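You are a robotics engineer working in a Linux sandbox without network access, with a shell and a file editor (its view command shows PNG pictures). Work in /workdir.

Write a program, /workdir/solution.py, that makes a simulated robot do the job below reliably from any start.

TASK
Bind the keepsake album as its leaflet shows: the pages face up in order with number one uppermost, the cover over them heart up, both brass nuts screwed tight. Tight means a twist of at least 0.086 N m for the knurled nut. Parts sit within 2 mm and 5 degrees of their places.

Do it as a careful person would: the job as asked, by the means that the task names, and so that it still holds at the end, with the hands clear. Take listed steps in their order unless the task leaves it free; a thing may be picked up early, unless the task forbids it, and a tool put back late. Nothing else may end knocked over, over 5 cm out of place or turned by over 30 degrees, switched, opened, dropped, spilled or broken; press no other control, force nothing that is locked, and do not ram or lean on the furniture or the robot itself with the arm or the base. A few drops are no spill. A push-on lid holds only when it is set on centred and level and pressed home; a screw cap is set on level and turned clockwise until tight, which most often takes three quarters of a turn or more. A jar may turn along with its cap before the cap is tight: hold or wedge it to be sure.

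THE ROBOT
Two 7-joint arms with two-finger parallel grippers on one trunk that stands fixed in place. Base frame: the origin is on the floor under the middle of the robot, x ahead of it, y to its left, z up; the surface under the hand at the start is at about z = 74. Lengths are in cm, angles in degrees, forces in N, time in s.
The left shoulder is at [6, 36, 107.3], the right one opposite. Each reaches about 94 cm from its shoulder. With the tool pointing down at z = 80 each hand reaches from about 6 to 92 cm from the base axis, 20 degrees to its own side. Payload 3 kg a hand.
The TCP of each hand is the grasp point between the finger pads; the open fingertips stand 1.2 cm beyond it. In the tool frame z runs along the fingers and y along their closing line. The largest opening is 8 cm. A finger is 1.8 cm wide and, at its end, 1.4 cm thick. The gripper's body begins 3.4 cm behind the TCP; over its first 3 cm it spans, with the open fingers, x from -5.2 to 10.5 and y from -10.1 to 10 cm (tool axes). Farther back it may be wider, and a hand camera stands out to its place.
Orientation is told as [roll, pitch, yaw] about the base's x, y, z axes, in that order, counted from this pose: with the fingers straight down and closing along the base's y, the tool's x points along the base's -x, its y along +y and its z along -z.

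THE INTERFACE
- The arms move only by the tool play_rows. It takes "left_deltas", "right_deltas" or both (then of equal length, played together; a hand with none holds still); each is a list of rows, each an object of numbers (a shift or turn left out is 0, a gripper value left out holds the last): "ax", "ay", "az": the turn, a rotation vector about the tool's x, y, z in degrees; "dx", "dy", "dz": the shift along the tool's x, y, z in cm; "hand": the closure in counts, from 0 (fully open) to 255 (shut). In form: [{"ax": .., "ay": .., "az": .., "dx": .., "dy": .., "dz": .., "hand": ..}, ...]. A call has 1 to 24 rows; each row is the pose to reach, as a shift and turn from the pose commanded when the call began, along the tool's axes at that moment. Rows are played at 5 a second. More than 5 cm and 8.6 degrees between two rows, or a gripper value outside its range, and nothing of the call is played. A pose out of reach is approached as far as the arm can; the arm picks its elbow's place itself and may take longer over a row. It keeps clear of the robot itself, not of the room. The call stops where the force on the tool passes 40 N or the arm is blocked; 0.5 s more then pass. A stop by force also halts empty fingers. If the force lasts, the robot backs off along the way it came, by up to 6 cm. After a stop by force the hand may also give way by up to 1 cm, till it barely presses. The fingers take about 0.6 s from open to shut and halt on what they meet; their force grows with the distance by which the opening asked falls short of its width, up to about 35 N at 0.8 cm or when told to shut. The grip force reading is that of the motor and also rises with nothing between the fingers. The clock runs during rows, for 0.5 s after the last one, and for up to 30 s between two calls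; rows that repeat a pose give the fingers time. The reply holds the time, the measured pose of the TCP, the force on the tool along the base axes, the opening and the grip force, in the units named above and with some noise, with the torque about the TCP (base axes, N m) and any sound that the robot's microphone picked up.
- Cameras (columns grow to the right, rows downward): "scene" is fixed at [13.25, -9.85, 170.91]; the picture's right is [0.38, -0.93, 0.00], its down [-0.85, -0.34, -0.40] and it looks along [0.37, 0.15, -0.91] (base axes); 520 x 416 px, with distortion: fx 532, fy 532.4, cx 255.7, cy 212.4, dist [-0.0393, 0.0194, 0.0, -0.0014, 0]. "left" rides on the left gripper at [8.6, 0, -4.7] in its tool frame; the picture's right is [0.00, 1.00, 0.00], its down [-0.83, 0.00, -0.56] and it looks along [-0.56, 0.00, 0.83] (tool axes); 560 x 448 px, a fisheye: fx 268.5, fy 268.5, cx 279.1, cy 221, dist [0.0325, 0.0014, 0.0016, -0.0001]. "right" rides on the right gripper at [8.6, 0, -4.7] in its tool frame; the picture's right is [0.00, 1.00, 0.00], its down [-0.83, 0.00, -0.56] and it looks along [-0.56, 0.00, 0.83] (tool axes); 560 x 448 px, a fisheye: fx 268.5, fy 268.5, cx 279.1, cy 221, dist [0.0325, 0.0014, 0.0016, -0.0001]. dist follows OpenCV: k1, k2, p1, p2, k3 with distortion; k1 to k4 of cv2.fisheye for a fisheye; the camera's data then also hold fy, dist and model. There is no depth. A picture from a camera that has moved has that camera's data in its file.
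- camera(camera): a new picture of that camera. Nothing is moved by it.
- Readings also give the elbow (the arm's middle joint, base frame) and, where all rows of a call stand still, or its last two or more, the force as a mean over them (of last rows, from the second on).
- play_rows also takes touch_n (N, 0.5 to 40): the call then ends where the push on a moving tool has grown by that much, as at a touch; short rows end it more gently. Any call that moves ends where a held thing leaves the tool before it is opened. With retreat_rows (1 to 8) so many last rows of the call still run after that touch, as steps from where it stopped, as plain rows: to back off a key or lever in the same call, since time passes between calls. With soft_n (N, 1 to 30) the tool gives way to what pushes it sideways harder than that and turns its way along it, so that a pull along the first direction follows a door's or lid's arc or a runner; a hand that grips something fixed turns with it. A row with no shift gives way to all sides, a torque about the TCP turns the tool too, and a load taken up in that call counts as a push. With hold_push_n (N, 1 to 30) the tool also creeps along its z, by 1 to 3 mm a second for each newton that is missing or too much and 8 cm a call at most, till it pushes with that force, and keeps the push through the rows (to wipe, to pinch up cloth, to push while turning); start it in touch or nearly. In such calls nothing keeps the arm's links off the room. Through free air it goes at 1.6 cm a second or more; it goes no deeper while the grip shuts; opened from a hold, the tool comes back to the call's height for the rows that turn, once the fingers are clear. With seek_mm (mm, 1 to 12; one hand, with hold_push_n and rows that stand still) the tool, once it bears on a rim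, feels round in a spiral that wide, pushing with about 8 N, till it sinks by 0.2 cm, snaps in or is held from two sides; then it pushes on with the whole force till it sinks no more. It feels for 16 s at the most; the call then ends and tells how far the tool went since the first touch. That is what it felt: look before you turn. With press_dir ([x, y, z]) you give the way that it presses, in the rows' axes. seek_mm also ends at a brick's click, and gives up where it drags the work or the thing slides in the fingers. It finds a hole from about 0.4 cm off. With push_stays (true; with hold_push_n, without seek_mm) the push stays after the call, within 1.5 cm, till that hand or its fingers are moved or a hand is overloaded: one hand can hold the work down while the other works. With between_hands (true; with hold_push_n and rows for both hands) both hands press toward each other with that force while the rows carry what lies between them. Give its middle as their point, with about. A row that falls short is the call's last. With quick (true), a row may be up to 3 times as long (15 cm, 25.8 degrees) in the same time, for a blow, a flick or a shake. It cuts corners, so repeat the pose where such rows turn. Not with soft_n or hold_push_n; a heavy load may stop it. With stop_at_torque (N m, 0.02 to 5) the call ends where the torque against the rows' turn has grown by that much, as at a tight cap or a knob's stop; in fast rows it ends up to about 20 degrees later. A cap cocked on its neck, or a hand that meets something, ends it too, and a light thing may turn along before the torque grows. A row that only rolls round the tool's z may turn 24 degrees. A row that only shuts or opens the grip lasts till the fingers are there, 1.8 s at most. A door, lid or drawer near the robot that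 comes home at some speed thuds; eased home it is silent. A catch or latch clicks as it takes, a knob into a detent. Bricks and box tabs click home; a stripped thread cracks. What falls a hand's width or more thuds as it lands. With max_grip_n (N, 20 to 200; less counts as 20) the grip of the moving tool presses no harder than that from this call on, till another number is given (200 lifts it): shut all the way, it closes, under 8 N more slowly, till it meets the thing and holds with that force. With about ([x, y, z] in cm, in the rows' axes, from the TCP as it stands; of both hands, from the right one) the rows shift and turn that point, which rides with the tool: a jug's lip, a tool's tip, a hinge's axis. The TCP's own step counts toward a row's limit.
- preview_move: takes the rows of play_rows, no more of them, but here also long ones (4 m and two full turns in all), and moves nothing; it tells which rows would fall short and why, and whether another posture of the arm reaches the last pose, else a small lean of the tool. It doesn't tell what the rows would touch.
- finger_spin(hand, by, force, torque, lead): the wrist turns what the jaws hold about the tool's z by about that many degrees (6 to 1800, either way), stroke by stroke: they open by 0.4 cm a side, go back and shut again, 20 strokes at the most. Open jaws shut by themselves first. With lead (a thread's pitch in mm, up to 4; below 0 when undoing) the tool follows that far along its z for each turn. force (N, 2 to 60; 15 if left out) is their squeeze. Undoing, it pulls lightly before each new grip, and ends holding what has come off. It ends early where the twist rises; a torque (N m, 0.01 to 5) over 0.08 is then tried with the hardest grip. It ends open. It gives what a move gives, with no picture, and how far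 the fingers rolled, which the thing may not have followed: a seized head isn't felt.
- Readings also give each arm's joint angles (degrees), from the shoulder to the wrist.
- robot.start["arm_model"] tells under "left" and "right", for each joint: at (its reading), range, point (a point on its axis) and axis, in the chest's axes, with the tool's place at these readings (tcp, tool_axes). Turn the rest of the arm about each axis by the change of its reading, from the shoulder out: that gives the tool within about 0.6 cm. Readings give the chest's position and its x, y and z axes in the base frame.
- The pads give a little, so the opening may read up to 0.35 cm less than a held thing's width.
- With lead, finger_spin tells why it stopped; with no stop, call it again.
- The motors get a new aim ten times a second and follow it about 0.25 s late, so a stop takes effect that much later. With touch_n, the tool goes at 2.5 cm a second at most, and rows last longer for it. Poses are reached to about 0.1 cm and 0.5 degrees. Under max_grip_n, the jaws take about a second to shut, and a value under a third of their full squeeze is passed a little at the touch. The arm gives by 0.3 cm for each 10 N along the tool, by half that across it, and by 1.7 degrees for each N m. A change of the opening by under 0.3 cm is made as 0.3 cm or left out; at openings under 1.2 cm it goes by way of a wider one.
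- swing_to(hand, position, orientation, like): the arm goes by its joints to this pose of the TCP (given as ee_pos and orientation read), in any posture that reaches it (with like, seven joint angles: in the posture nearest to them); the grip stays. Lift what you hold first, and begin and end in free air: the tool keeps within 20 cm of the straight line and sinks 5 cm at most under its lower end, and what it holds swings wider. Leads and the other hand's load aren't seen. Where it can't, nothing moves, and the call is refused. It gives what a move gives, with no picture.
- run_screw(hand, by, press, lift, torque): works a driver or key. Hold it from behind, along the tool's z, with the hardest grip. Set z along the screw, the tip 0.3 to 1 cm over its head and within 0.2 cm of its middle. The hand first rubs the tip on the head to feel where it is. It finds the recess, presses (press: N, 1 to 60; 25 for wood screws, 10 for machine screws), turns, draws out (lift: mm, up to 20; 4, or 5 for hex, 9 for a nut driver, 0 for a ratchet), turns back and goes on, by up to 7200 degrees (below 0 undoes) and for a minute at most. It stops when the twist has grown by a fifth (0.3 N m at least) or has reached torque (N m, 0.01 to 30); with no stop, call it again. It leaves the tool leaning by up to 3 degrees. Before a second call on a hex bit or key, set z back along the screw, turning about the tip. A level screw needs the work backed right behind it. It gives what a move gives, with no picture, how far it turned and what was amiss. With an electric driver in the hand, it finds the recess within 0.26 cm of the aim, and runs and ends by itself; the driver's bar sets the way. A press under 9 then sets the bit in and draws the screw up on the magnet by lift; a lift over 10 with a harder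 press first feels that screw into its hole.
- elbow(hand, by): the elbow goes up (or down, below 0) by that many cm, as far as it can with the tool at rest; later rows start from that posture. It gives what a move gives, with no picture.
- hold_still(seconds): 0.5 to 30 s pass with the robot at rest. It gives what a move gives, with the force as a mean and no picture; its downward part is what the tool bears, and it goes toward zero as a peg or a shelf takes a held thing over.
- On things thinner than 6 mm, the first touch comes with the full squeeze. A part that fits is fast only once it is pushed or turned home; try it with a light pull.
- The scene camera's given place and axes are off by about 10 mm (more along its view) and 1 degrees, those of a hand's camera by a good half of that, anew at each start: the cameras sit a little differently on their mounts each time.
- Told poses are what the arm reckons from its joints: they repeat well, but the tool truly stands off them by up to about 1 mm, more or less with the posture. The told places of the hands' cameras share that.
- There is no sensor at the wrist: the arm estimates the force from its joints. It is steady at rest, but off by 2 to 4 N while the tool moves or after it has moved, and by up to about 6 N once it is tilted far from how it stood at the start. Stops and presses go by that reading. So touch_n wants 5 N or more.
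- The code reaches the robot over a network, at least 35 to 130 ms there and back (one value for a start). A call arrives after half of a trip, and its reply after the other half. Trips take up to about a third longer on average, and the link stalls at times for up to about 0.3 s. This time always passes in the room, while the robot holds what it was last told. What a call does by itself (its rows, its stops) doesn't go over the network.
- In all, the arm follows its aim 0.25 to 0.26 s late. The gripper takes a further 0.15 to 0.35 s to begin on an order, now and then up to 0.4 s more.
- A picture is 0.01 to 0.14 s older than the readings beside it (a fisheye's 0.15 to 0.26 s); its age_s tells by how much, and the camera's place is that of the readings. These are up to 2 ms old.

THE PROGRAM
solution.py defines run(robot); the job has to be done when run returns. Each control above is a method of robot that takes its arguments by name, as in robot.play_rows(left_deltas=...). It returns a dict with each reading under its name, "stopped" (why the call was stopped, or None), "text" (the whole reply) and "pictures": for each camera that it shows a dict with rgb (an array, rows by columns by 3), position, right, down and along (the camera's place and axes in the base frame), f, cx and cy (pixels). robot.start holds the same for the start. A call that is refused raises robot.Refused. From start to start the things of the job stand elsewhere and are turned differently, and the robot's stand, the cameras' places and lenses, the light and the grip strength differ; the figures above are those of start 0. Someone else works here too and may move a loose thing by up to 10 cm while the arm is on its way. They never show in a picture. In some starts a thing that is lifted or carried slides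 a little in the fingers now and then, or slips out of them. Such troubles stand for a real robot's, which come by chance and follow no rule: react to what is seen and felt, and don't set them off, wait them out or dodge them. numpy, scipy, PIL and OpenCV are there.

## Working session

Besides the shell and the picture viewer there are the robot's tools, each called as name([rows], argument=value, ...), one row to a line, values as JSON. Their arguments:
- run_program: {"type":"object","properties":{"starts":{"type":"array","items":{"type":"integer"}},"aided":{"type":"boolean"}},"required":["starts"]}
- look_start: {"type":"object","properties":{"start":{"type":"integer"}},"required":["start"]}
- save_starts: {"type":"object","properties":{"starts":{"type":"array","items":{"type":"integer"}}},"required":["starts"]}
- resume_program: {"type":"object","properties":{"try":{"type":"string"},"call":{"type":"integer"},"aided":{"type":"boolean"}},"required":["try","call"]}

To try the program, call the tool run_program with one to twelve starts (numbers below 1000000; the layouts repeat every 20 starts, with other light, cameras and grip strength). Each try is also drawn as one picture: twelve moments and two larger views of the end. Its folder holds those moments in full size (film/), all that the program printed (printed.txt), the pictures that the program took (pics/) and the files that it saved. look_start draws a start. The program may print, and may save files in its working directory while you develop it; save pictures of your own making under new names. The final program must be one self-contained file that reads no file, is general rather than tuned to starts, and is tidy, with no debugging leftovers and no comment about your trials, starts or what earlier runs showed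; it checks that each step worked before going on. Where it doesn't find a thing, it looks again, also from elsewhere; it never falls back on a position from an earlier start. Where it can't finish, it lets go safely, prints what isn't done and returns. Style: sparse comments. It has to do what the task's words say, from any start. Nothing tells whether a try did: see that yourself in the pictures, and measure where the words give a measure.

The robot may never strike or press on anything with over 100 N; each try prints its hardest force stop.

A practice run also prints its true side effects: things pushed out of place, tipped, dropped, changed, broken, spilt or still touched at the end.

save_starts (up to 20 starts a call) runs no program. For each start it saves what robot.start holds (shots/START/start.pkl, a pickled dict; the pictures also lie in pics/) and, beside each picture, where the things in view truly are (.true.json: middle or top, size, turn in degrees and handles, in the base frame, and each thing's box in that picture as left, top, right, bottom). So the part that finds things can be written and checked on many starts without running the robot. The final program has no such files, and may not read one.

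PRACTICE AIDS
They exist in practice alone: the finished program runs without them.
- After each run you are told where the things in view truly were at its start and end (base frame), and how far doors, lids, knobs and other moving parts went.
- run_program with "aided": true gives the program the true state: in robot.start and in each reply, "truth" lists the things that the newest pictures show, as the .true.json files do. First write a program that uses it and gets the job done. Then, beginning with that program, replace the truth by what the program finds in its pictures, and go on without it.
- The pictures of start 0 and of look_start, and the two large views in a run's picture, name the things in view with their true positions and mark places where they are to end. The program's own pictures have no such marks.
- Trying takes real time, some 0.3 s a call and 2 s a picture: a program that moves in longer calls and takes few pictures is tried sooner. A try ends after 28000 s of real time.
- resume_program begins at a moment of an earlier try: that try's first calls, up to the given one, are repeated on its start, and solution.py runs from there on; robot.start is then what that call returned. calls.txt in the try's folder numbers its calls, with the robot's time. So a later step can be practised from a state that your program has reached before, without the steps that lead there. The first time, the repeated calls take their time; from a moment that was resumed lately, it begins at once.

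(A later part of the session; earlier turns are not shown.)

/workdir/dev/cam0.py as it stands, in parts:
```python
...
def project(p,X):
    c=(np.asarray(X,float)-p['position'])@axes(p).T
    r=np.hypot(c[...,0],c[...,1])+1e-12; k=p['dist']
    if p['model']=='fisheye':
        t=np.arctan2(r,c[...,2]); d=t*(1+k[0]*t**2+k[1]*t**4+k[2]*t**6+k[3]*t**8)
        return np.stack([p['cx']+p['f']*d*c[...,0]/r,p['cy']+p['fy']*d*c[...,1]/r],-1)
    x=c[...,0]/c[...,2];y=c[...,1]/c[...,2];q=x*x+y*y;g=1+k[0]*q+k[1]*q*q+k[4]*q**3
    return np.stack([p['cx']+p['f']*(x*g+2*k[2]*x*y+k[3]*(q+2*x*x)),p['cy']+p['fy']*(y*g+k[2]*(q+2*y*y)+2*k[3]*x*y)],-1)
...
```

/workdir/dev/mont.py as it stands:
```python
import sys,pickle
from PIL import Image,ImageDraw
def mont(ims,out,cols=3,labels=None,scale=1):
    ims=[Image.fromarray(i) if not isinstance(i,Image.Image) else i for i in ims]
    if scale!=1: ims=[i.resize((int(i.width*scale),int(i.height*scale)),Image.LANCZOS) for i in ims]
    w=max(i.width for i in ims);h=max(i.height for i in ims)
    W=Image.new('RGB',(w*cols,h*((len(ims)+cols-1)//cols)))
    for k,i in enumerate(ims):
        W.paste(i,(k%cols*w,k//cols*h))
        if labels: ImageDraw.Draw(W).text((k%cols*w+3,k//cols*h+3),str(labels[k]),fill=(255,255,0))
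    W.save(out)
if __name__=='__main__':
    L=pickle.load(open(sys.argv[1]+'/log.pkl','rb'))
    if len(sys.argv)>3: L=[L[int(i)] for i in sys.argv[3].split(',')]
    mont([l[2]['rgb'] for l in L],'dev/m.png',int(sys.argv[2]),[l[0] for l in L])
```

View /workdir/dev/m.png

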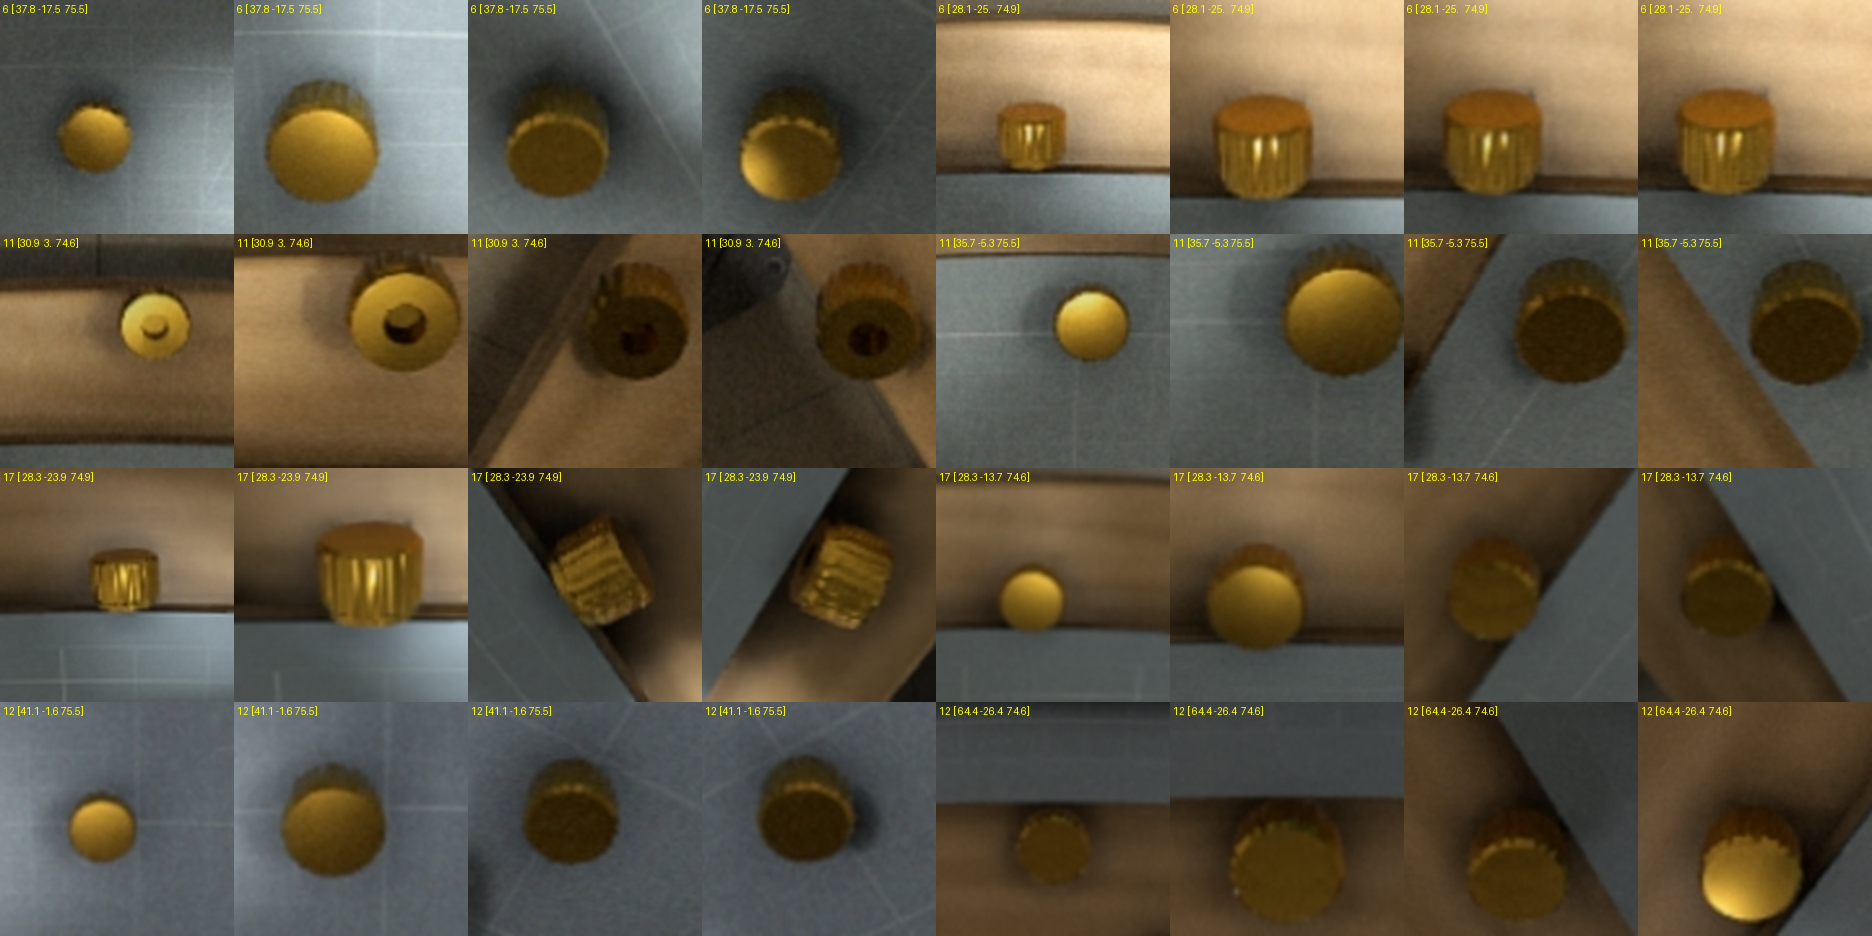

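View /workdir/dev/m2.png

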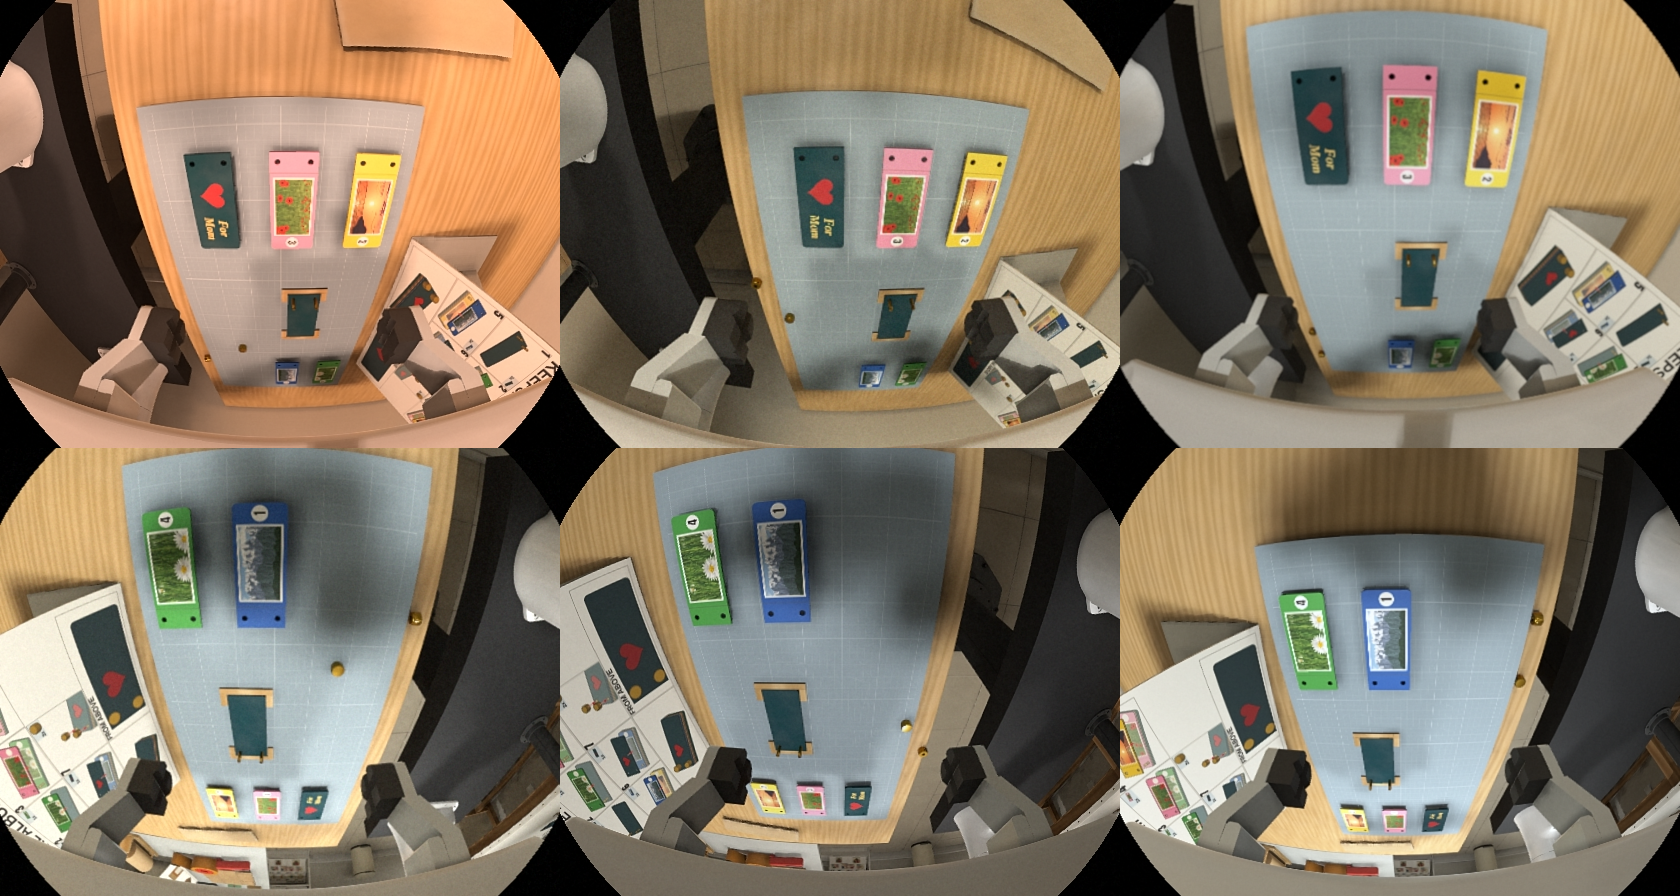

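```bash
cd /workdir/dev; python3 - <<'E'
from cam0 import *
import json
np.set_printoptions(precision=2,suppress=True,linewidth=200)
def chroma(c):
    l=np.log(np.asarray(c,float)+8); return np.stack([l[...,0]-l[...,1],l[...,2]-l[...,1],l.mean(-1)],-1)
def samp(p,X):
    uv=project(p,X); ok=(uv[:,0]>3)&(uv[:,0]<556)&(uv[:,1]>3)&(uv[:,1]<290)&(np.hypot(uv[:,0]-280,uv[:,1]-224)<285)
    if ok.mean()<0.3: return None
    uv=np.int32(np.round(uv[ok])); return p['rgb'][uv[:,1],uv[:,0]]
def grid(c,xr,yr,z): return np.array([[c[0]+x,c[1]+y,z] for x in np.linspace(*xr,9) for y in np.linspace(*yr,9)])
S={}
for s in range(20):
    d=pickle.load(open(f'../shots/{s}/start.pkl','rb'))
    T={t['name']:t['centre'] for c in('scene','left','right') for t in json.load(open(f'../shots/{s}/pics/000_{c}.true.json'))['things']}
    for c in('left','right'):
        p=d['pictures'][c]; m=samp(p,grid(T['keepsake album project board'],(-14,14),(-35,35),74.9)); 
        if m is None: continue
        m=np.median(chroma(m),0); S.setdefault('mat abs',[]).append(m)
        for n in('page four','page three','page two','page one','front cover','back cover with posts'):
            v=samp(p,grid(T[n],(-1.2,1.2),(4.8,6),T[n][2]+.15 if n[0]!='b' else 75.4))
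            if v is not None and np.linalg.norm(p['position'][:2]-T[n][:2])<25: S.setdefault(n,[]).append(np.median(chroma(v),0)-m)
        v=samp(p,grid(T['keepsake album project board'],(18,22),(-45,45),74))
        if v is not None: S.setdefault('wood',[]).append(np.median(chroma(v),0)-m)
for k,v in S.items(): v=np.array(v); print(k,len(v),np.median(v,0),v.std(0),v.min(0),v.max(0))
for s in (6,11,17,12):
    L=pickle.load(open(f'../runs/005_start{s}/log.pkl','rb')); C=[t['centre'] for t in L[0][3]['truth'] if 'board' in t['name']][0]
    for c in('left','right'):
        r=[]
        for l in L:
            if l[1]==c:
                X=np.array([[C[0]+x,C[1]+y,74.9] for x in np.arange(-15,16.) for y in np.arange(-36,37.)]); X=X[np.linalg.norm(X[:,:2]-l[3][c+'_ee_pos'][:2],axis=1)<12]
                if len(X): 
                    m=samp(l[2],X)
                    if m is not None: r.append(np.median(chroma(m),0))
        print(s,c,np.array(r).T)
E
```

```text
mat abs 39 [-0.07  0.02  5.1 ] [0.04 0.03 0.1 ] [-0.13 -0.09  4.9 ] [0.14 0.08 5.32]
page three 19 [0.53 0.1  0.09] [0.08 0.01 0.07] [ 0.32  0.09 -0.04] [0.55 0.13 0.28]
page two 19 [ 0.21 -1.04 -0.08] [0.06 0.23 0.12] [ 0.03 -1.25 -0.23] [ 0.26 -0.45  0.14]
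front cover 13 [-0.35  0.03 -0.88] [0.03 0.01 0.12] [-0.4   0.01 -1.22] [-0.29  0.04 -0.73]
wood 39 [ 0.27 -0.39 -0.11] [0.01 0.01 0.07] [ 0.24 -0.42 -0.27] [ 0.29 -0.36 -0.01]
page four 20 [-0.48 -0.7  -0.8 ] [0.02 0.04 0.29] [-0.51 -0.78 -1.25] [-0.43 -0.63 -0.37]
page one 20 [-0.29  0.43 -0.52] [0.05 0.01 0.28] [-0.4   0.4  -1.16] [-0.23  0.46 -0.24]
back cover with posts 19 [-0.35  0.04 -0.73] [0.02 0.01 0.06] [-0.39  0.02 -0.88] [-0.33  0.05 -0.62]
6 left [[ 0.14  0.16  0.14  0.14  0.14  0.14  0.13  0.14]
 [-0.09 -0.1  -0.09 -0.09 -0.09 -0.09 -0.09 -0.09]
 [ 5.2   4.97  5.1   5.04  5.03  4.99  5.06  5.22]]
6 right []
11 left [[-0.05 -0.04 -0.04 -0.05 -0.04 -0.05 -0.05 -0.04 -0.06 -0.05 -0.05 -0.05 -0.05 -0.05 -0.05 -0.06]
 [-0.03 -0.06 -0.05 -0.05 -0.05 -0.05 -0.04 -0.04 -0.04 -0.04 -0.05 -0.04 -0.04 -0.05 -0.05 -0.06]
 [ 5.06  4.76  4.76  4.76  4.63  4.65  4.99  4.76  4.93  4.85  4.72  4.89  4.81  4.57  4.58  4.61]]
11 right [[-0.08 -0.08 -0.08 -0.08 -0.08 -0.08 -0.08 -0.07]
 [ 0.02 -0.01 -0.01  0.02  0.03  0.    0.    0.  ]
 [ 4.59  4.46  4.46  4.6   4.7   4.51  4.43  4.37]]
17 left [[-0.08 -0.07 -0.07 -0.07 -0.07 -0.08 -0.08 -0.07 -0.08 -0.07 -0.07 -0.08]
 [ 0.01  0.01  0.01  0.01  0.01  0.01  0.01  0.01  0.   -0.02  0.    0.01]
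 [ 5.    4.91  4.96  5.02  4.81  4.89  5.02  4.91  4.72  4.55  4.73  4.81]]
17 right [[-0.1  -0.1  -0.09 -0.1  -0.1  -0.09 -0.1  -0.1  -0.1  -0.08 -0.09 -0.1 ]
 [ 0.04  0.    0.01  0.04  0.04  0.    0.02  0.02  0.04 -0.01  0.03  0.05]
 [ 4.95  4.53  4.59  4.71  4.84  4.48  4.63  4.61  5.27  4.52  4.84  5.23]]
12 left [[-0.06 -0.06 -0.06 -0.06 -0.06 -0.06 -0.06 -0.06 -0.06 -0.06 -0.07 -0.07]
 [ 0.05  0.04  0.05  0.05  0.05  0.05  0.05  0.05  0.05  0.05  0.05  0.05]
 [ 4.91  4.83  4.88  4.82  4.64  4.86  4.96  4.98  4.71  4.71  4.59  4.64]]
12 right [[-0.06 -0.06 -0.06 -0.06 -0.06 -0.06 -0.06 -0.07 -0.2  -0.24 -0.17 -0.06]
 [ 0.01 -0.01  0.    0.02  0.02  0.    0.    0.02 -0.5  -0.63 -0.58 -0.12]
 [ 4.44  4.33  4.27  4.7   4.64  4.35  4.44  4.5   4.23  3.73  3.86  4.16]]
```

```bash
cd /workdir; mkdir -p src; cat > src/a_head.py <<'E'
"""Binds the keepsake album: four pages and the cover onto the posts, then both nuts.

Lengths are in cm and angles in degrees.
"""
from collections import namedtuple

import cv2
import numpy as np
from scipy.ndimage import gaussian_filter1d
from scipy.optimize import least_squares
from scipy.spatial.transform import Rotation

HANDS = ("left", "right")
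UP = np.array([0.0, 0.0, 1.0])
FLIP = np.diag([1.0, -1.0, -1.0])

TABLE_GUESS = 74.0
MAT_THICK, RISER = 0.9, 1.0
HALF_LENGTH, HALF_WIDTH = 7.0, 2.8
HOLE_X, HOLE_Y, HOLE_R = 5.8, 1.9, 0.35
BACK_THICK, PAGE_THICK, COVER_THICK = 0.5, 0.32, 0.4
POST_R, POST_HEIGHT = 0.3, 2.3
NUT_R, NUT_HEIGHT, PITCH = 0.9, 1.3, 0.1
TIP = 1.2

# Colours are log(R/G), log(B/G), counted from those of the mat.
TEAL, RED, WOOD = (-0.35, 0.03), (1.15, 0.0), (0.27, -0.41)


class Trouble(Exception):
    pass


def unit(v):
    return v / (np.linalg.norm(v, axis=-1, keepdims=True) + 1e-12)


def turn(vector):
    return Rotation.from_rotvec(vector, degrees=True).as_matrix()


def rotvec(matrix):
    return Rotation.from_matrix(matrix).as_rotvec(degrees=True)


def angle_between(a, b):
    return np.degrees(np.arccos(np.clip(unit(a) @ unit(b), -1, 1)))


def heading(v):
    return np.degrees(np.arctan2(v[1], v[0]))


def wrap(angle):
    return (angle + 180) % 360 - 180


def tool_axes(yaw, pitch=0.0, roll=0.0):
    return Rotation.from_euler("xyz", [roll, pitch, yaw], degrees=True).as_matrix() @ np.diag([-1.0, 1.0, -1.0])


class Pose(namedtuple("Pose", "R p")):
    def __call__(self, points):
        return np.asarray(points, float) @ self.R.T + self.p

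    def __matmul__(self, other):
        return Pose(self.R @ other.R, self(other.p))

    def inverse(self):
        return Pose(self.R.T, -self.R.T @ self.p)

    def shifted(self, by):
        return Pose(self.R, self.p + by)

    def nudged(self, step):
        return Pose(self.R @ turn(step[3:]), self(step[:3]))

    def at_height(self, z):
        return Pose(self.R, np.array([self.p[0], self.p[1], z]))

    @property
    def tilt(self):
        return angle_between(self.R[:, 2], UP)


def level_pose(x, y, z, yaw=0.0):
    return Pose(turn(UP * yaw), np.array([x, y, z], float))
E
cat > src/b_vision.py <<'E'


# ---------------------------------------------------------------- pictures

class Mount:
    """What is learned about one hand camera: its true seat and its colour cast."""

    def __init__(self):
        self.offset = np.zeros(6)
        self.cast = np.zeros(2, np.float32)


class View:
    def __init__(self, picture, mount, tool, opening):
        self.mount, self.tool, self.opening = mount, tool, opening
        self.rgb = np.asarray(picture["rgb"], np.float32)
        axes = np.array([picture[k] for k in ("right", "down", "along")], float).T
        self.told = Pose(Rotation.from_matrix(axes).as_matrix(), np.array(picture["position"], float))
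        self.focal = np.array([picture["f"], picture.get("fy", picture["f"])])
        self.centre = np.array([picture["cx"], picture["cy"]])
        self.dist = picture["dist"]
        logs = np.log(cv2.GaussianBlur(self.rgb, (0, 0), 0.7) + 8)
        self.tint = logs[..., [0, 2]] - logs[..., [1]]
        self.light = logs.mean(-1)

    @property
    def camera(self):
        return self.told.nudged(self.mount.offset)

    @property
    def colour(self):
        return self.tint - self.mount.cast

    def project(self, points):
        c = self.camera.inverse()(points)
        r = np.hypot(c[..., 0], c[..., 1]) + 1e-9
        t = np.arctan2(r, c[..., 2])
        t = t * np.polyval([*self.dist[3::-1], 1], t * t)
        return self.centre + self.focal * c[..., :2] * (t / r)[..., None]

    def sees(self, points):
        """Which points lie in the picture and not behind the gripper."""
        uv = self.project(points)
        size = np.array(self.rgb.shape[1::-1])
        inside = ((uv > 3) & (uv < size - 4)).all(-1) & (np.linalg.norm(uv - size / 2, axis=-1) < 0.505 * size[0])
        back = self.tool.inverse()
        eye, q = back(self.camera.p), back(points)
        along = eye[0] / np.maximum(eye[0] - q[..., 0], 1e-3)
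        y, z = np.moveaxis(eye[1:] + (q[..., 1:] - eye[1:]) * along[..., None], -1, 0)
        side = np.abs(y) - self.opening / 2
        finger = (z < 2.1) & (side > -0.5) & (side < 2.2 + np.clip(1.2 - z, 0, 2)) & (along < 1.15)
        return inside & ~finger & (z > -2.2)

    def sample(self, image, uv):
        uv = uv.astype(np.float32)
        return cv2.remap(image, uv[..., 0], uv[..., 1], cv2.INTER_LINEAR, borderMode=cv2.BORDER_REPLICATE)


def likeness(colour, wanted, spread=(0.16, 0.16)):
    return np.exp(-0.5 * (((colour - np.float32(wanted)) / np.float32(spread)) ** 2).sum(-1))


def ramp(value, zero, one):
    return np.clip((value - zero) / (one - zero), 0, 1)


def is_brass(c):
    return ramp(c[..., 1], -0.55, -0.9) * ramp(c[..., 0], -0.05, 0.1) * ramp(c[..., 0], 0.95, 0.75)


def is_mat(c):
    return likeness(c, (0, 0), (0.09, 0.11))


def is_green(c):
    return ramp(c[..., 0], -0.15, -0.35) * ramp(c[..., 1], -0.15, -0.4)


def is_pink(c):
    return ramp(c[..., 0], 0.12, 0.3) * ramp(c[..., 1], -0.15, 0.0) * ramp(c[..., 0], 0.95, 0.75)


def is_yellow(c):
    return ramp(c[..., 0] * 0.8 + c[..., 1], -0.25, -0.45) * ramp(c[..., 0], -0.2, -0.05) * ramp(c[..., 0], 0.5, 0.35)


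def is_blue(c):
    return ramp(c[..., 1], 0.15, 0.33) * ramp(c[..., 0], 0.0, -0.12)


def is_teal(c):
    return ramp(c[..., 0], -0.1, -0.25) * ramp(np.abs(c[..., 1] - 0.03), 0.27, 0.14)


class Chart:
    """A level grid over the table, onto which pictures are laid."""

    def __init__(self, centre, half, z, scale):
        self.scale = scale
        self.corner = np.array(centre[:2], float) - half
        nx, ny = (np.broadcast_to(half, 2) * 2 * scale).astype(int)
        x, y = np.meshgrid(np.arange(nx) / scale, np.arange(ny) / scale)
        self.points = np.stack([x + self.corner[0], y + self.corner[1], np.full(x.shape, z)], -1)

    def lay(self, view):
        """The view's colours on the grid, and where they count."""
        steep = unit(view.camera.p - self.points)[..., 2] > 0.45
        return view.sample(view.colour, view.project(self.points)), view.sees(self.points) & steep

    def cells(self, points):
        return (np.asarray(points)[..., :2] - self.corner) * self.scale

    def read(self, image, points):
        x, y = np.moveaxis(np.round(self.cells(points)).astype(int), -1, 0)
        return image[np.clip(y, 0, image.shape[0] - 1), np.clip(x, 0, image.shape[1] - 1)]


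def learn_cast(view, chart):
    """The mat is the commonest smooth, bright, bluish-grey colour on the table."""
    uv = view.project(chart.points)
    tint, light = view.sample(view.tint, uv), view.sample(view.light, uv)
    good = chart.lay(view)[1] & (light > 4.2) & (light < 5.45)
    tint = tint[good]
    warmth = tint[:, 0] - tint[:, 1]
    tint = tint[warmth < np.percentile(warmth, 90) - 0.35] if np.ptp(np.percentile(warmth, [30, 90])) > 0.4 else tint
    cast = np.median(tint, 0)
    for _ in range(4):
        cast = np.median(tint[np.linalg.norm(tint - cast, axis=1) < 0.1], 0)
    view.mount.cast = cast.astype(np.float32)


# ---------------------------------------------------------------- shapes

def ring(radius, z, count=48):
    a = np.linspace(0, 2 * np.pi, count, endpoint=False)
    return np.stack([radius * np.cos(a), radius * np.sin(a), np.full(count, z)], -1)


def silhouette(cloud, eye, count):
    """Evenly spaced points on the outline of a convex cloud, and their outward directions."""
    along = unit(cloud.mean(0) - eye)
    a = unit(np.cross(along, [0.6, 0.8, 0.01]))
    plane = np.array([a, np.cross(along, a)])
    flat = (cloud - eye) @ plane.T / ((cloud - eye) @ along)[:, None]
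    order = cv2.convexHull(np.float32(flat * 100), returnPoints=False).ravel()
    order = np.append(order, order[0])
    run = np.append(0, np.cumsum(np.linalg.norm(np.diff(flat[order], axis=0), axis=1)))
    at = np.linspace(0, run[-1], count, endpoint=False)
    points = np.stack([np.interp(at, run, cloud[order, k]) for k in range(3)], -1)
    tangent = np.roll(points, -1, 0) - np.roll(points, 1, 0)
    out = unit(np.cross(tangent, points - eye))
    return points, out * np.sign((out * (points - cloud.mean(0))).sum(-1))[:, None], unit(tangent)


class Sheet:
    """A page or cover. Origin in the middle of its face, x toward the holes."""
    trust = 0.0

    def __init__(self, name, matches, thick, kind="page"):
        self.name, self.matches, self.thick, self.kind = name, matches, thick, kind

    def outline(self, eye):
        long, short = np.linspace(-6.3, 6.6, 44), np.linspace(-2.2, 2.2, 22)
        points, out = [], []
        for s in (1, -1):
            points += [[x, s * HALF_WIDTH, 0] for x in long] + [[s * HALF_LENGTH, y, 0] for y in short]
            out += [[0, s, 0]] * len(long) + [[s, 0, 0]] * len(short)
        points, out = np.array(points, float), np.array(out, float)
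        if self.kind != "back":
            points[((eye - points) * out).sum(-1) > 0, 2] = -self.thick
            for s in (1, -1):
                inward = -ring(1, 0, 24)
                rim = [HOLE_X, s * HOLE_Y, 0] - HOLE_R * inward
                near = (unit((eye - rim) * [1, 1, 0]) * inward).sum(-1) < -0.1
                points, out = np.vstack([points, rim[near]]), np.vstack([out, inward[near]])
        return points, out, np.cross(out, UP)

    def pattern(self, x, y):
        """Masks over the face: its own colour, other colours, and the heart's place."""
        def box(x0, x1, half):
            return (x > x0) & (x < x1) & (np.abs(y) < half)
        face, round_it = box(-6.8, 6.8, 2.65), box(-8.2, 8.2, 4.0) & ~box(-7.2, 7.2, 3.0)
        heart = np.hypot(x - 1.7, y) < 1.0
        if self.kind == "page":
            frame, disc = box(-5.0, 3.8, 2.4), np.hypot(x + 5.95, y) < 0.8
            return face & ~frame & ~disc, [round_it, disc | (frame & ~box(-4.7, 3.5, 2.1))], heart
        return face & (np.hypot(x - 1.7, y) > 1.8), [round_it], heart


class Posts:
    """The upper ends of both posts, in the frame of the back cover."""
    matches, trust = staticmethod(is_brass), 0.25

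    def outline(self, eye):
        end = np.vstack([ring(POST_R, -0.6), ring(POST_R, -0.16), ring(0.18, 0)])
        parts = [silhouette(end + [HOLE_X, s * HOLE_Y, POST_HEIGHT], eye, 48) for s in (1, -1)]
        points, out, tangent = (np.vstack(p) for p in zip(*parts))
        keep = points[:, 2] > POST_HEIGHT - 0.58
        return points[keep], out[keep], tangent[keep]


class Nut:
    """Origin in the middle, z toward the closed end."""
    matches, trust = staticmethod(is_brass), 0.05

    def outline(self, eye):
        half = NUT_HEIGHT / 2
        cloud = np.vstack([ring(r, s * z) for s in (1, -1) for r, z in ((NUT_R - 0.01, half - 0.05), (NUT_R - 0.06, half))])
        return silhouette(cloud, eye, 64)


SHEETS = [Sheet("page four", is_green, PAGE_THICK), Sheet("page three", is_pink, PAGE_THICK),
          Sheet("page two", is_yellow, PAGE_THICK), Sheet("page one", is_blue, PAGE_THICK),
          Sheet("the cover", is_teal, COVER_THICK, "cover")]
BACK, POSTS, NUT = Sheet("the back cover", is_teal, BACK_THICK, "back"), Posts(), Nut()


def search_sheet(sheet, view, chart, yaws):
    """The best level pose of a sheet on the chart, and its score (1 is a full match)."""
    colour, seen = chart.lay(view)
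    own = np.float32((sheet.matches(colour) - 0.5) * seen)
    red = np.float32(ramp(colour[..., 0], 0.6, 0.9) * ramp(colour[..., 1], -0.4, -0.2) * seen)
    reach = int(9.2 * chart.scale)
    gx, gy = np.meshgrid(*[np.arange(-reach, reach + 1) / chart.scale] * 2)

    def mean(image, weights):
        return cv2.filter2D(image, -1, np.float32(weights), borderType=cv2.BORDER_CONSTANT)

    best = (-9, None)
    for yaw in yaws:
        c, s = np.cos(np.radians(yaw)), np.sin(np.radians(yaw))
        face, others, heart = sheet.pattern(c * gx + s * gy, c * gy - s * gx)
        score = mean(own, face / face.sum() - sum(m / m.sum() for m in others) / len(others))
        if sheet.kind == "cover":
            score += 0.5 * (mean(red, heart / heart.sum()) - 1)
        elif sheet.kind == "back":
            score -= 3 * mean(red, (face | heart) / heart.sum())
        at = np.unravel_index(score.argmax(), score.shape)
        if score[at] > best[0]:
            best = (score[at], level_pose(*chart.points[at], yaw))
    return best


# ---------------------------------------------------------------- fitting outlines

Fit = namedtuple("Fit", "pose share")


def edge_profiles(shape, pose, view, reach):
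    """How much of an edge there is along each outline point's normal, in half pixels."""
    points, out, tangent = shape.outline(pose.inverse()(view.camera.p))
    keep = view.sees(pose(points))
    if keep.sum() < 8:
        return None
    points, out, tangent = points[keep], out[keep], tangent[keep]
    uv = view.project(pose(points))
    along = unit(view.project(pose(points + 0.01 * tangent)) - uv)
    normal = along[:, ::-1] * [1, -1]
    normal *= np.sign((normal * (view.project(pose(points + 0.01 * out)) - uv)).sum(-1))[:, None]
    steps = np.arange(-2 * reach - 6, 2 * reach + 7) / 2
    line = uv[:, None] + steps[None, :, None] * normal[:, None]
    rgb = np.mean([view.sample(view.rgb, line + k * along[:, None]) for k in (-1, 0, 1)], 0)
    own = np.mean([shape.matches(view.sample(view.colour, line + k * along[:, None])) for k in (-1, 0, 1)], 0)
    slope = np.linalg.norm(gaussian_filter1d(rgb, 1.4, axis=1, order=1), axis=-1)
    n = len(steps)
    step = sum(own[:, 6 - k:n - 6 - k] - own[:, 6 + k:n - 6 + k] for k in range(3, 7)) / 4
    contrast = slope[:, 6:-6] / (rgb[:, 6:-6].mean(-1) + 25)
    return points, uv, normal, slope, contrast * (np.clip(step, 0, 1) + shape.trust)


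def find_edges(shape, pose, view, reach):
    found = edge_profiles(shape, pose, view, reach)
    if found is None:
        return None
    points, uv, normal, slope, score = found
    rows = np.arange(len(points))
    k = score.argmax(1)
    weight = ramp(score[rows, k], 0.003, 0.02)
    k = k + 6
    k = k - 2 + np.stack([slope[rows, k + d] for d in range(-2, 3)], -1).argmax(1)
    a, b, c = (slope[rows, k + d] for d in (-1, 0, 1))
    part = np.clip(0.5 * (c - a) / np.maximum(2 * b - a - c, 1e-6), -1, 1)
    return points, uv + normal * ((k + part - 6) / 2 - reach)[:, None], normal, weight


def fit(shape, start, views, spread, reaches=(8, 5, 3, 2), mount=None):
    """Moves the shape (and the camera's seat, if given) till its outline lies on the views' edges.

    spread is the doubt about start, along and about the shape's own axes.
    """
    doubt = np.array([*spread, *([1.0] * 3 + [1.5] * 3 if mount else [])], float)
    x = np.append(np.zeros(6), mount.offset if mount else [])
    share = 0.0

    def misses(x, edges):
        if mount:
            mount.offset = x[6:]
        pose = start.nudged(x[:6])
        return np.concatenate([((v.project(pose(p)) - uv) * n).sum(-1) for v, (p, uv, n, _) in edges])

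    for reach in reaches:
        edges = [(v, find_edges(shape, start.nudged(x[:6]), v, reach)) for v in views]
        edges = [e for e in edges if e[1] is not None]
        if not edges:
            return Fit(start, 0.0)
        weight = np.concatenate([e[3] for _, e in edges])
        for scale in (max(reach / 2, 0.8), max(reach / 4, 0.5), max(reach / 6, 0.5)):
            miss = misses(x, edges)
            slopes = np.stack([(misses(x + 1e-4 * d, edges) - miss) / 1e-4 for d in np.eye(len(x))], -1)
            w = weight / (1 + (miss / scale) ** 2)
            x = x - np.linalg.solve(slopes.T @ (slopes * w[:, None]) + np.diag(doubt ** -2), slopes.T @ (w * miss) + x / doubt ** 2)
        share = float(np.mean((weight > 0.3) & (np.abs(misses(x, edges)) < 1.0)))
    return Fit(start.nudged(x[:6]), share)
E
cat > dev/t_cal.py <<'E'
import sys,pickle,time
sys.path.insert(0,'/workdir/dev')
exec(open('/workdir/src/a_head.py').read()+open('/workdir/src/b_vision.py').read())
from mont import mont
np.set_printoptions(precision=3,suppress=True,linewidth=200)
def mk(l,m):
    c=l[1];r=l[3];o=r[c+'_orientation']
    return View(l[2],m,Pose(tool_axes(o[2],o[1],o[0]),np.array(r[c+'_ee_pos'])),r[c+'_width'])
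def draw(shape,pose,v,k=2,crop=None):
    im=cv2.resize(np.uint8(255*(v.rgb/255)**0.75),None,fx=k,fy=k,interpolation=cv2.INTER_CUBIC)
    e=find_edges(shape,pose,v,2)
    if e is not None:
        p,uv,n,w=e; q=v.project(pose(p))
        for a,b,c in zip(q,uv,w):
            cv2.circle(im,tuple(np.int32(np.round((a+.5)*k-.5))),1,(0,255,255) if c>0.3 and np.linalg.norm(a-b)<1 else (255,0,0),-1)
        if crop: im=cv2.getRectSubPix(im,(crop[0]*k,crop[1]*k),tuple(map(float,(q.min(0)+q.max(0))/2*k)))
    return im
if __name__=='__main__':
  ims=[]
  for s in (6,11,17,12):
    L=pickle.load(open(f'/workdir/runs/005_start{s}/log.pkl','rb'))
    T={t['name']:t['centre'] for l in L for t in l[3]['truth']}
    for c,sh in (('left',SHEETS[1]),('right',SHEETS[3])):
        m=Mount(); v=mk([l for l in L if l[1]==c][0],m); t=time.time()
        ch=Chart((50,0),np.array([25,50]),76.2,3); learn_cast(v,ch)
        r={q.name:search_sheet(q,v,ch,range(0,360,10)) for q in SHEETS+[BACK]}
        print(s,c,m.cast,[(k,round(float(a),2),np.round(b.p[:2],0).tolist(),round(heading(b.R[:,0]))) for k,(a,b) in r.items()],round(time.time()-t,1))
        V=[mk(l,m) for l in L if l[0]=='cal' and l[1]==c]; g=r[sh.name][1]
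        F=[]
        for v in V:
            sc,p=search_sheet(sh,v,Chart(g.p,11,76.2,6),heading(g.R[:,0])+np.arange(-9,10,3)); f=fit(sh,p,[v],[1,1,1,3,3,5],(10,8,5,3,2)); F.append(f)
        print('   ',[round(f.share,2) for f in F])
        def res(x):
            return np.concatenate([((v.told.nudged(x[6:])@v.told.inverse()@f.pose)([[6,2,0],[6,-2,0],[-6,2,0],[-6,-2,0]])-g.nudged(x[:6])([[6,2,0],[6,-2,0],[-6,2,0],[-6,-2,0]])).ravel() for v,f in zip(V,F)])
        q=least_squares(res,np.zeros(12),loss='soft_l1',f_scale=0.1); m.offset=q.x[6:]; print('   ',m.offset,np.abs(q.fun).mean())
        f=fit(sh,g.nudged(q.x[:6]),V,[1,1,1,3,3,5],(5,3,2,2),m); print('   ',m.offset,f.share,f.pose.p,T[sh.name],rotvec(f.pose.R@turn([0,0,-90])),round(time.time()-t,1))
        print('   ',np.array([fit(sh,f.pose,[v],[1,1,1,.01,.01,5],(3,2)).pose.p-f.pose.p for v in V]).T)
        ims.append(draw(sh,f.pose,V[3],1))
  mont(ims,'/workdir/dev/m.png',4)
E
python3 dev/t_cal.py; grep -h "^touch" runs/005*/printed.txt | cut -c1-40
```

```text
6 left [ 0.135 -0.09 ] [('page four', 0.28, [64.0, 5.0], -90), ('page three', 0.57, [48.0, 20.0], 90), ('page two', 0.79, [58.0, 19.0], 90), ('page one', 0.28, [64.0, 5.0], -90), ('the cover', 0.81, [38.0, 19.0], 90), ('the back cover', 0.76, [50.0, -3.0], 90)] 1.4
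    [0.97, 1.0, 1.0, 0.98, 0.88, 1.0, 0.91]
    [ 0.08  -0.288 -0.156 -0.667 -0.494  0.251] 0.03256848433534594
    [ 0.043 -0.129 -0.149 -0.217 -0.309 -0.452] 0.9097674418604651 [47.647 19.395 76.251] [47.7, 19.4, 76.1] [ 0.133 -0.299  0.463] 2.5
    [[ 0.023 -0.001  0.011 -0.007  0.013 -0.006 -0.051]
 [ 0.039 -0.014 -0.041 -0.002 -0.003  0.007  0.027]
 [-0.024  0.013  0.017 -0.009 -0.002  0.026  0.03 ]]
6 right [-0.074  0.012] [('page four', 0.91, [58.0, -30.0], 90), ('page three', 0.4, [49.0, 8.0], 90), ('page two', 0.47, [58.0, 8.0], 90), ('page one', 0.92, [48.0, -30.0], 90), ('the cover', 0.4, [51.0, -6.0], 90), ('the back cover', 0.9, [51.0, -6.0], 90)] 1.4
    [0.93, 0.97, 0.99, 0.94, 0.99, 0.99, 0.97]
    [ 0.281 -0.469 -0.342 -0.094  0.904 -1.019] 0.024583644291311445
    [ 0.322 -0.45  -0.289  0.027  0.786 -1.052] 0.8974836905871388 [ 47.647 -30.588  76.139] [47.7, -30.6, 76.1] [-0.107  0.097  0.742] 2.5
    [[-0.003  0.083 -0.012  0.014  0.052 -0.011 -0.   ]
 [-0.    -0.01  -0.011  0.009  0.006 -0.045  0.008]
 [-0.026  0.008  0.032 -0.032 -0.037 -0.024 -0.004]]
11 left [-0.056 -0.036] [('page four', 0.28, [64.0, 5.0], -90), ('page three', 0.82, [54.0, 20.0], 90), ('page two', 0.86, [64.0, 20.0], 90), ('page one', 0.28, [64.0, 5.0], -90), ('the cover', 0.8, [44.0, 20.0], 90), ('the back cover', 0.85, [56.0, -4.0], 90)] 1.4
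    [0.98, 1.0, 1.0, 0.98, 0.96, 1.0, 0.92]
    [-0.653  0.399  0.8   -0.275 -0.759 -0.689] 0.025952003685735154
    [-0.794  0.465  0.84  -0.036 -0.28  -1.036] 0.9402985074626866 [52.658 19.372 76.212] [52.7, 19.4, 76.1] [-0.008 -0.339  0.861] 2.5
    [[ 0.027 -0.002  0.013 -0.001  0.09  -0.01  -0.008]
 [ 0.019 -0.007  0.006 -0.005 -0.001 -0.009  0.006]
 [ 0.036  0.01  -0.004 -0.019 -0.023  0.029 -0.017]]
11 right [-0.078  0.034] [('page four', 0.95, [62.0, -31.0], 90), ('page three', 0.55, [52.0, 6.0], 90), ('page two', 0.41, [47.0, 17.0], 0), ('page one', 0.84, [52.0, -31.0], 90), ('the cover', 0.39, [54.0, -8.0], 90), ('the back cover', 0.89, [54.0, -8.0], 90)] 1.4
    [0.99, 0.94, 1.0, 0.92, 0.97, 0.99, 0.9]
    [-0.458  0.111 -0.426 -0.244  0.439 -0.785] 0.032118776034890724
    [-0.365  0.104 -0.388 -0.221  0.133 -0.235] 0.9015784586815228 [ 52.612 -30.651  76.144] [52.7, -30.6, 76.1] [0.106 0.316 0.198] 2.5
    [[ 0.007  0.105 -0.006  0.011  0.048 -0.011  0.001]
 [-0.022  0.015  0.005  0.012  0.006 -0.038 -0.005]
 [ 0.023 -0.059  0.007 -0.02  -0.06  -0.029  0.015]]
17 left [-0.077  0.011] [('page four', 0.62, [56.0, -8.0], -90), ('page three', 0.7, [47.0, 29.0], 90), ('page two', 0.87, [57.0, 29.0], 90), ('page one', 0.63, [46.0, -8.0], -90), ('the cover', 0.8, [37.0, 29.0], 90), ('the back cover', 0.76, [49.0, 7.0], 90)] 1.4
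    [0.98, 0.99, 1.0, 0.98, 0.9, 1.0, 0.84]
    [ 0.374 -0.205 -1.126 -1.014  0.828 -1.096] 0.029656602537033686
    [ 0.287 -0.197 -1.065 -0.922  1.045 -0.895] 0.8949814126394052 [47.685 29.362 76.248] [47.7, 29.4, 76.1] [-0.123 -0.419  0.441] 2.5
    [[ 0.045  0.002 -0.013  0.004  0.117 -0.008  0.006]
 [ 0.006  0.014 -0.021 -0.007  0.004  0.01   0.023]
 [ 0.015 -0.009  0.013  0.016 -0.064  0.03  -0.024]]
17 right [-0.098  0.049] [('page four', 0.92, [57.0, -21.0], 90), ('page three', 0.28, [67.0, -4.0], 90), ('page two', 0.26, [64.0, -4.0], 90), ('page one', 0.88, [47.0, -21.0], 90), ('the cover', 0.37, [50.0, 2.0], 90), ('the back cover', 0.87, [50.0, 2.0], 90)] 1.4
    [0.99, 0.97, 1.0, 0.97, 0.97, 0.97, 0.9]
    [-0.404  0.213 -0.266 -0.056  0.169  0.513] 0.026487490709815736
    [-0.334  0.209 -0.245 -0.084 -0.041  0.318] 0.9182915506035283 [ 47.686 -20.598  76.311] [47.7, -20.6, 76.1] [-0.294  0.161  0.011] 2.5
    [[ 0.001  0.034 -0.008 -0.006  0.034  0.008 -0.01 ]
 [ 0.015  0.003 -0.002 -0.017 -0.002 -0.015  0.013]
 [-0.006 -0.017 -0.023 -0.018 -0.031  0.004  0.027]]
12 left [-0.062  0.046] [('page four', 0.54, [57.0, -12.0], -90), ('page three', 0.71, [47.0, 24.0], 90), ('page two', 0.75, [57.0, 24.0], 90), ('page one', 0.57, [48.0, -13.0], -90), ('the cover', 0.81, [38.0, 24.0], 90), ('the back cover', 0.76, [50.0, 2.0], 90)] 1.4
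    [0.98, 0.99, 1.0, 0.98, 0.9, 0.97, 0.84]
    [ 0.225  0.188 -1.19  -0.161  0.281  0.31 ] 0.030064139174272038
    [ 0.155  0.245 -1.132  0.074  0.409  0.69 ] 0.9153488372093024 [47.674 24.391 76.224] [47.7, 24.4, 76.1] [ 0.164 -0.318  0.094] 2.5
    [[ 0.021 -0.024  0.035 -0.     0.124 -0.015  0.006]
 [ 0.013  0.016 -0.026  0.006 -0.007  0.003  0.015]
 [-0.003 -0.002  0.009  0.008 -0.06   0.026 -0.038]]
12 right [-0.063  0.034] [('page four', 0.89, [58.0, -25.0], 90), ('page three', 0.43, [48.0, 14.0], 90), ('page two', 0.3, [71.0, -28.0], 0), ('page one', 0.88, [48.0, -25.0], 90), ('the cover', 0.42, [50.0, -0.0], 90), ('the back cover', 0.92, [50.0, -0.0], 90)] 1.4
    [0.94, 0.94, 1.0, 0.94, 0.95, 0.95, 0.9]
    [ 0.064 -0.838  0.328 -0.112 -0.107 -0.091] 0.023595125491119803
    [ 0.034 -0.886  0.361 -0.213 -0.012 -0.245] 0.9024163568773235 [ 47.711 -25.578  76.179] [47.7, -25.6, 76.1] [-0.119  0.145  0.153] 2.5
    [[ 0.     0.058 -0.005 -0.01   0.037  0.002 -0.001]
 [ 0.004  0.002 -0.011 -0.013  0.024 -0.003 -0.005]
 [-0.002 -0.016  0.021 -0.006 -0.03   0.021 -0.009]]
touch [49.21, -19.66, 76.1] [0.1, 0.2, 0
touch [49.22, 8.33, 76.14] [-0.1, 0.1, -
touch [44.24, -14.59, 76.14] [0.2, 0.0, 
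touch [44.18, 13.35, 76.14] [0.2, 0.0, 0
touch [44.2, -9.63, 76.13] [0.2, 0.1, -0
touch [44.16, 18.37, 76.15] [-0.2, 0.1, 
touch [44.16, -19.58, 76.11] [-0.1, -0.1
touch [44.21, 8.38, 76.15] [0.0, 0.0, 0.
```

```bash
cd /workdir; cat > dev/t_frame.py <<'E'
exec(open('/workdir/dev/t_cal.py').read().split("if __name__")[0])
L=pickle.load(open('/workdir/runs/003_start2/log.pkl','rb'))
class Line:
    trust=0
    def __init__(s,sh,p,o): s.matches=sh.matches;s.p=np.array(p,float);s.o=np.array(o,float)
    def outline(s,eye): return s.p,s.o,np.cross(s.o,UP)
ims=[]
for sh,n in zip(SHEETS,['page four','page three','page two','page one','front cover']):
  for tag in(' above',' lifted'):
    l=[l for l in L if l[0]==n+tag][0]; m=Mount(); m.cast=np.float32([-.07,.02]); v=mk(l,m)
    c=[t['centre'] for t in l[3]['truth'] if t['name']==n][0]
    sc,p=search_sheet(sh,v,Chart(c,11,c[2]+.15,6),90+np.arange(-6,7,3)); f=fit(sh,p,[v],[1,1,1,3,3,5],(16,12,8,5,3,2))
    r=[]
    e=f.pose.inverse()(v.camera.p)
    def meas(P,O):
        q=find_edges(Line(sh,P,O),f.pose,v,4)
        if q is None: return np.nan
        p,uv,nn,w=q; o=np.array(O,float)[:len(p)] if len(p)==len(O) else np.array([O[0]]*len(p))
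        a=v.project(f.pose(p)); s=((v.project(f.pose(p+0.01*o))-a)*nn).sum(-1)/0.01
        return np.median(((uv-a)*nn).sum(-1)/s)
    ys=np.linspace(-2,2,20);xs=np.linspace(-3,3.4,20)
    if sh.kind=='page':
        r=[3.8-meas([[3.8,y,0] for y in ys],[[-1,0,0]]*20),-4.8+meas([[-4.8,y,0] for y in ys],[[1,0,0]]*20),2.4-meas([[x,2.4,0] for x in xs],[[0,-1,0]]*20),2.4-meas([[x,-2.4,0] for x in xs],[[0,1,0]]*20)]
    print(n,tag,round(f.share,2),np.array(r))
    if tag==' lifted': ims.append(draw(sh,f.pose,v,2,(340,320)))
mont(ims,'/workdir/dev/m.png',3)
E
python3 dev/t_frame.py
```

```text
page four  above 0.94 [ 3.826 -4.767  2.415  2.419]
page four  lifted 0.92 [ 3.788 -4.864  2.42   2.416]
page three  above 0.98 [ 3.844 -4.835  2.418  2.408]
page three  lifted 0.99 [ 3.785 -4.479  2.418  2.411]
page two  above 0.99 [ 3.84  -4.795  2.423  2.414]
page two  lifted 0.95 [ 3.791 -4.502  2.42   2.417]
page one  above 0.96 [ 3.81  -4.79   2.414  2.419]
page one  lifted 0.92 [ 3.784 -4.857  2.424  2.417]
front cover  above 1.0 []
front cover  lifted 0.97 []
```

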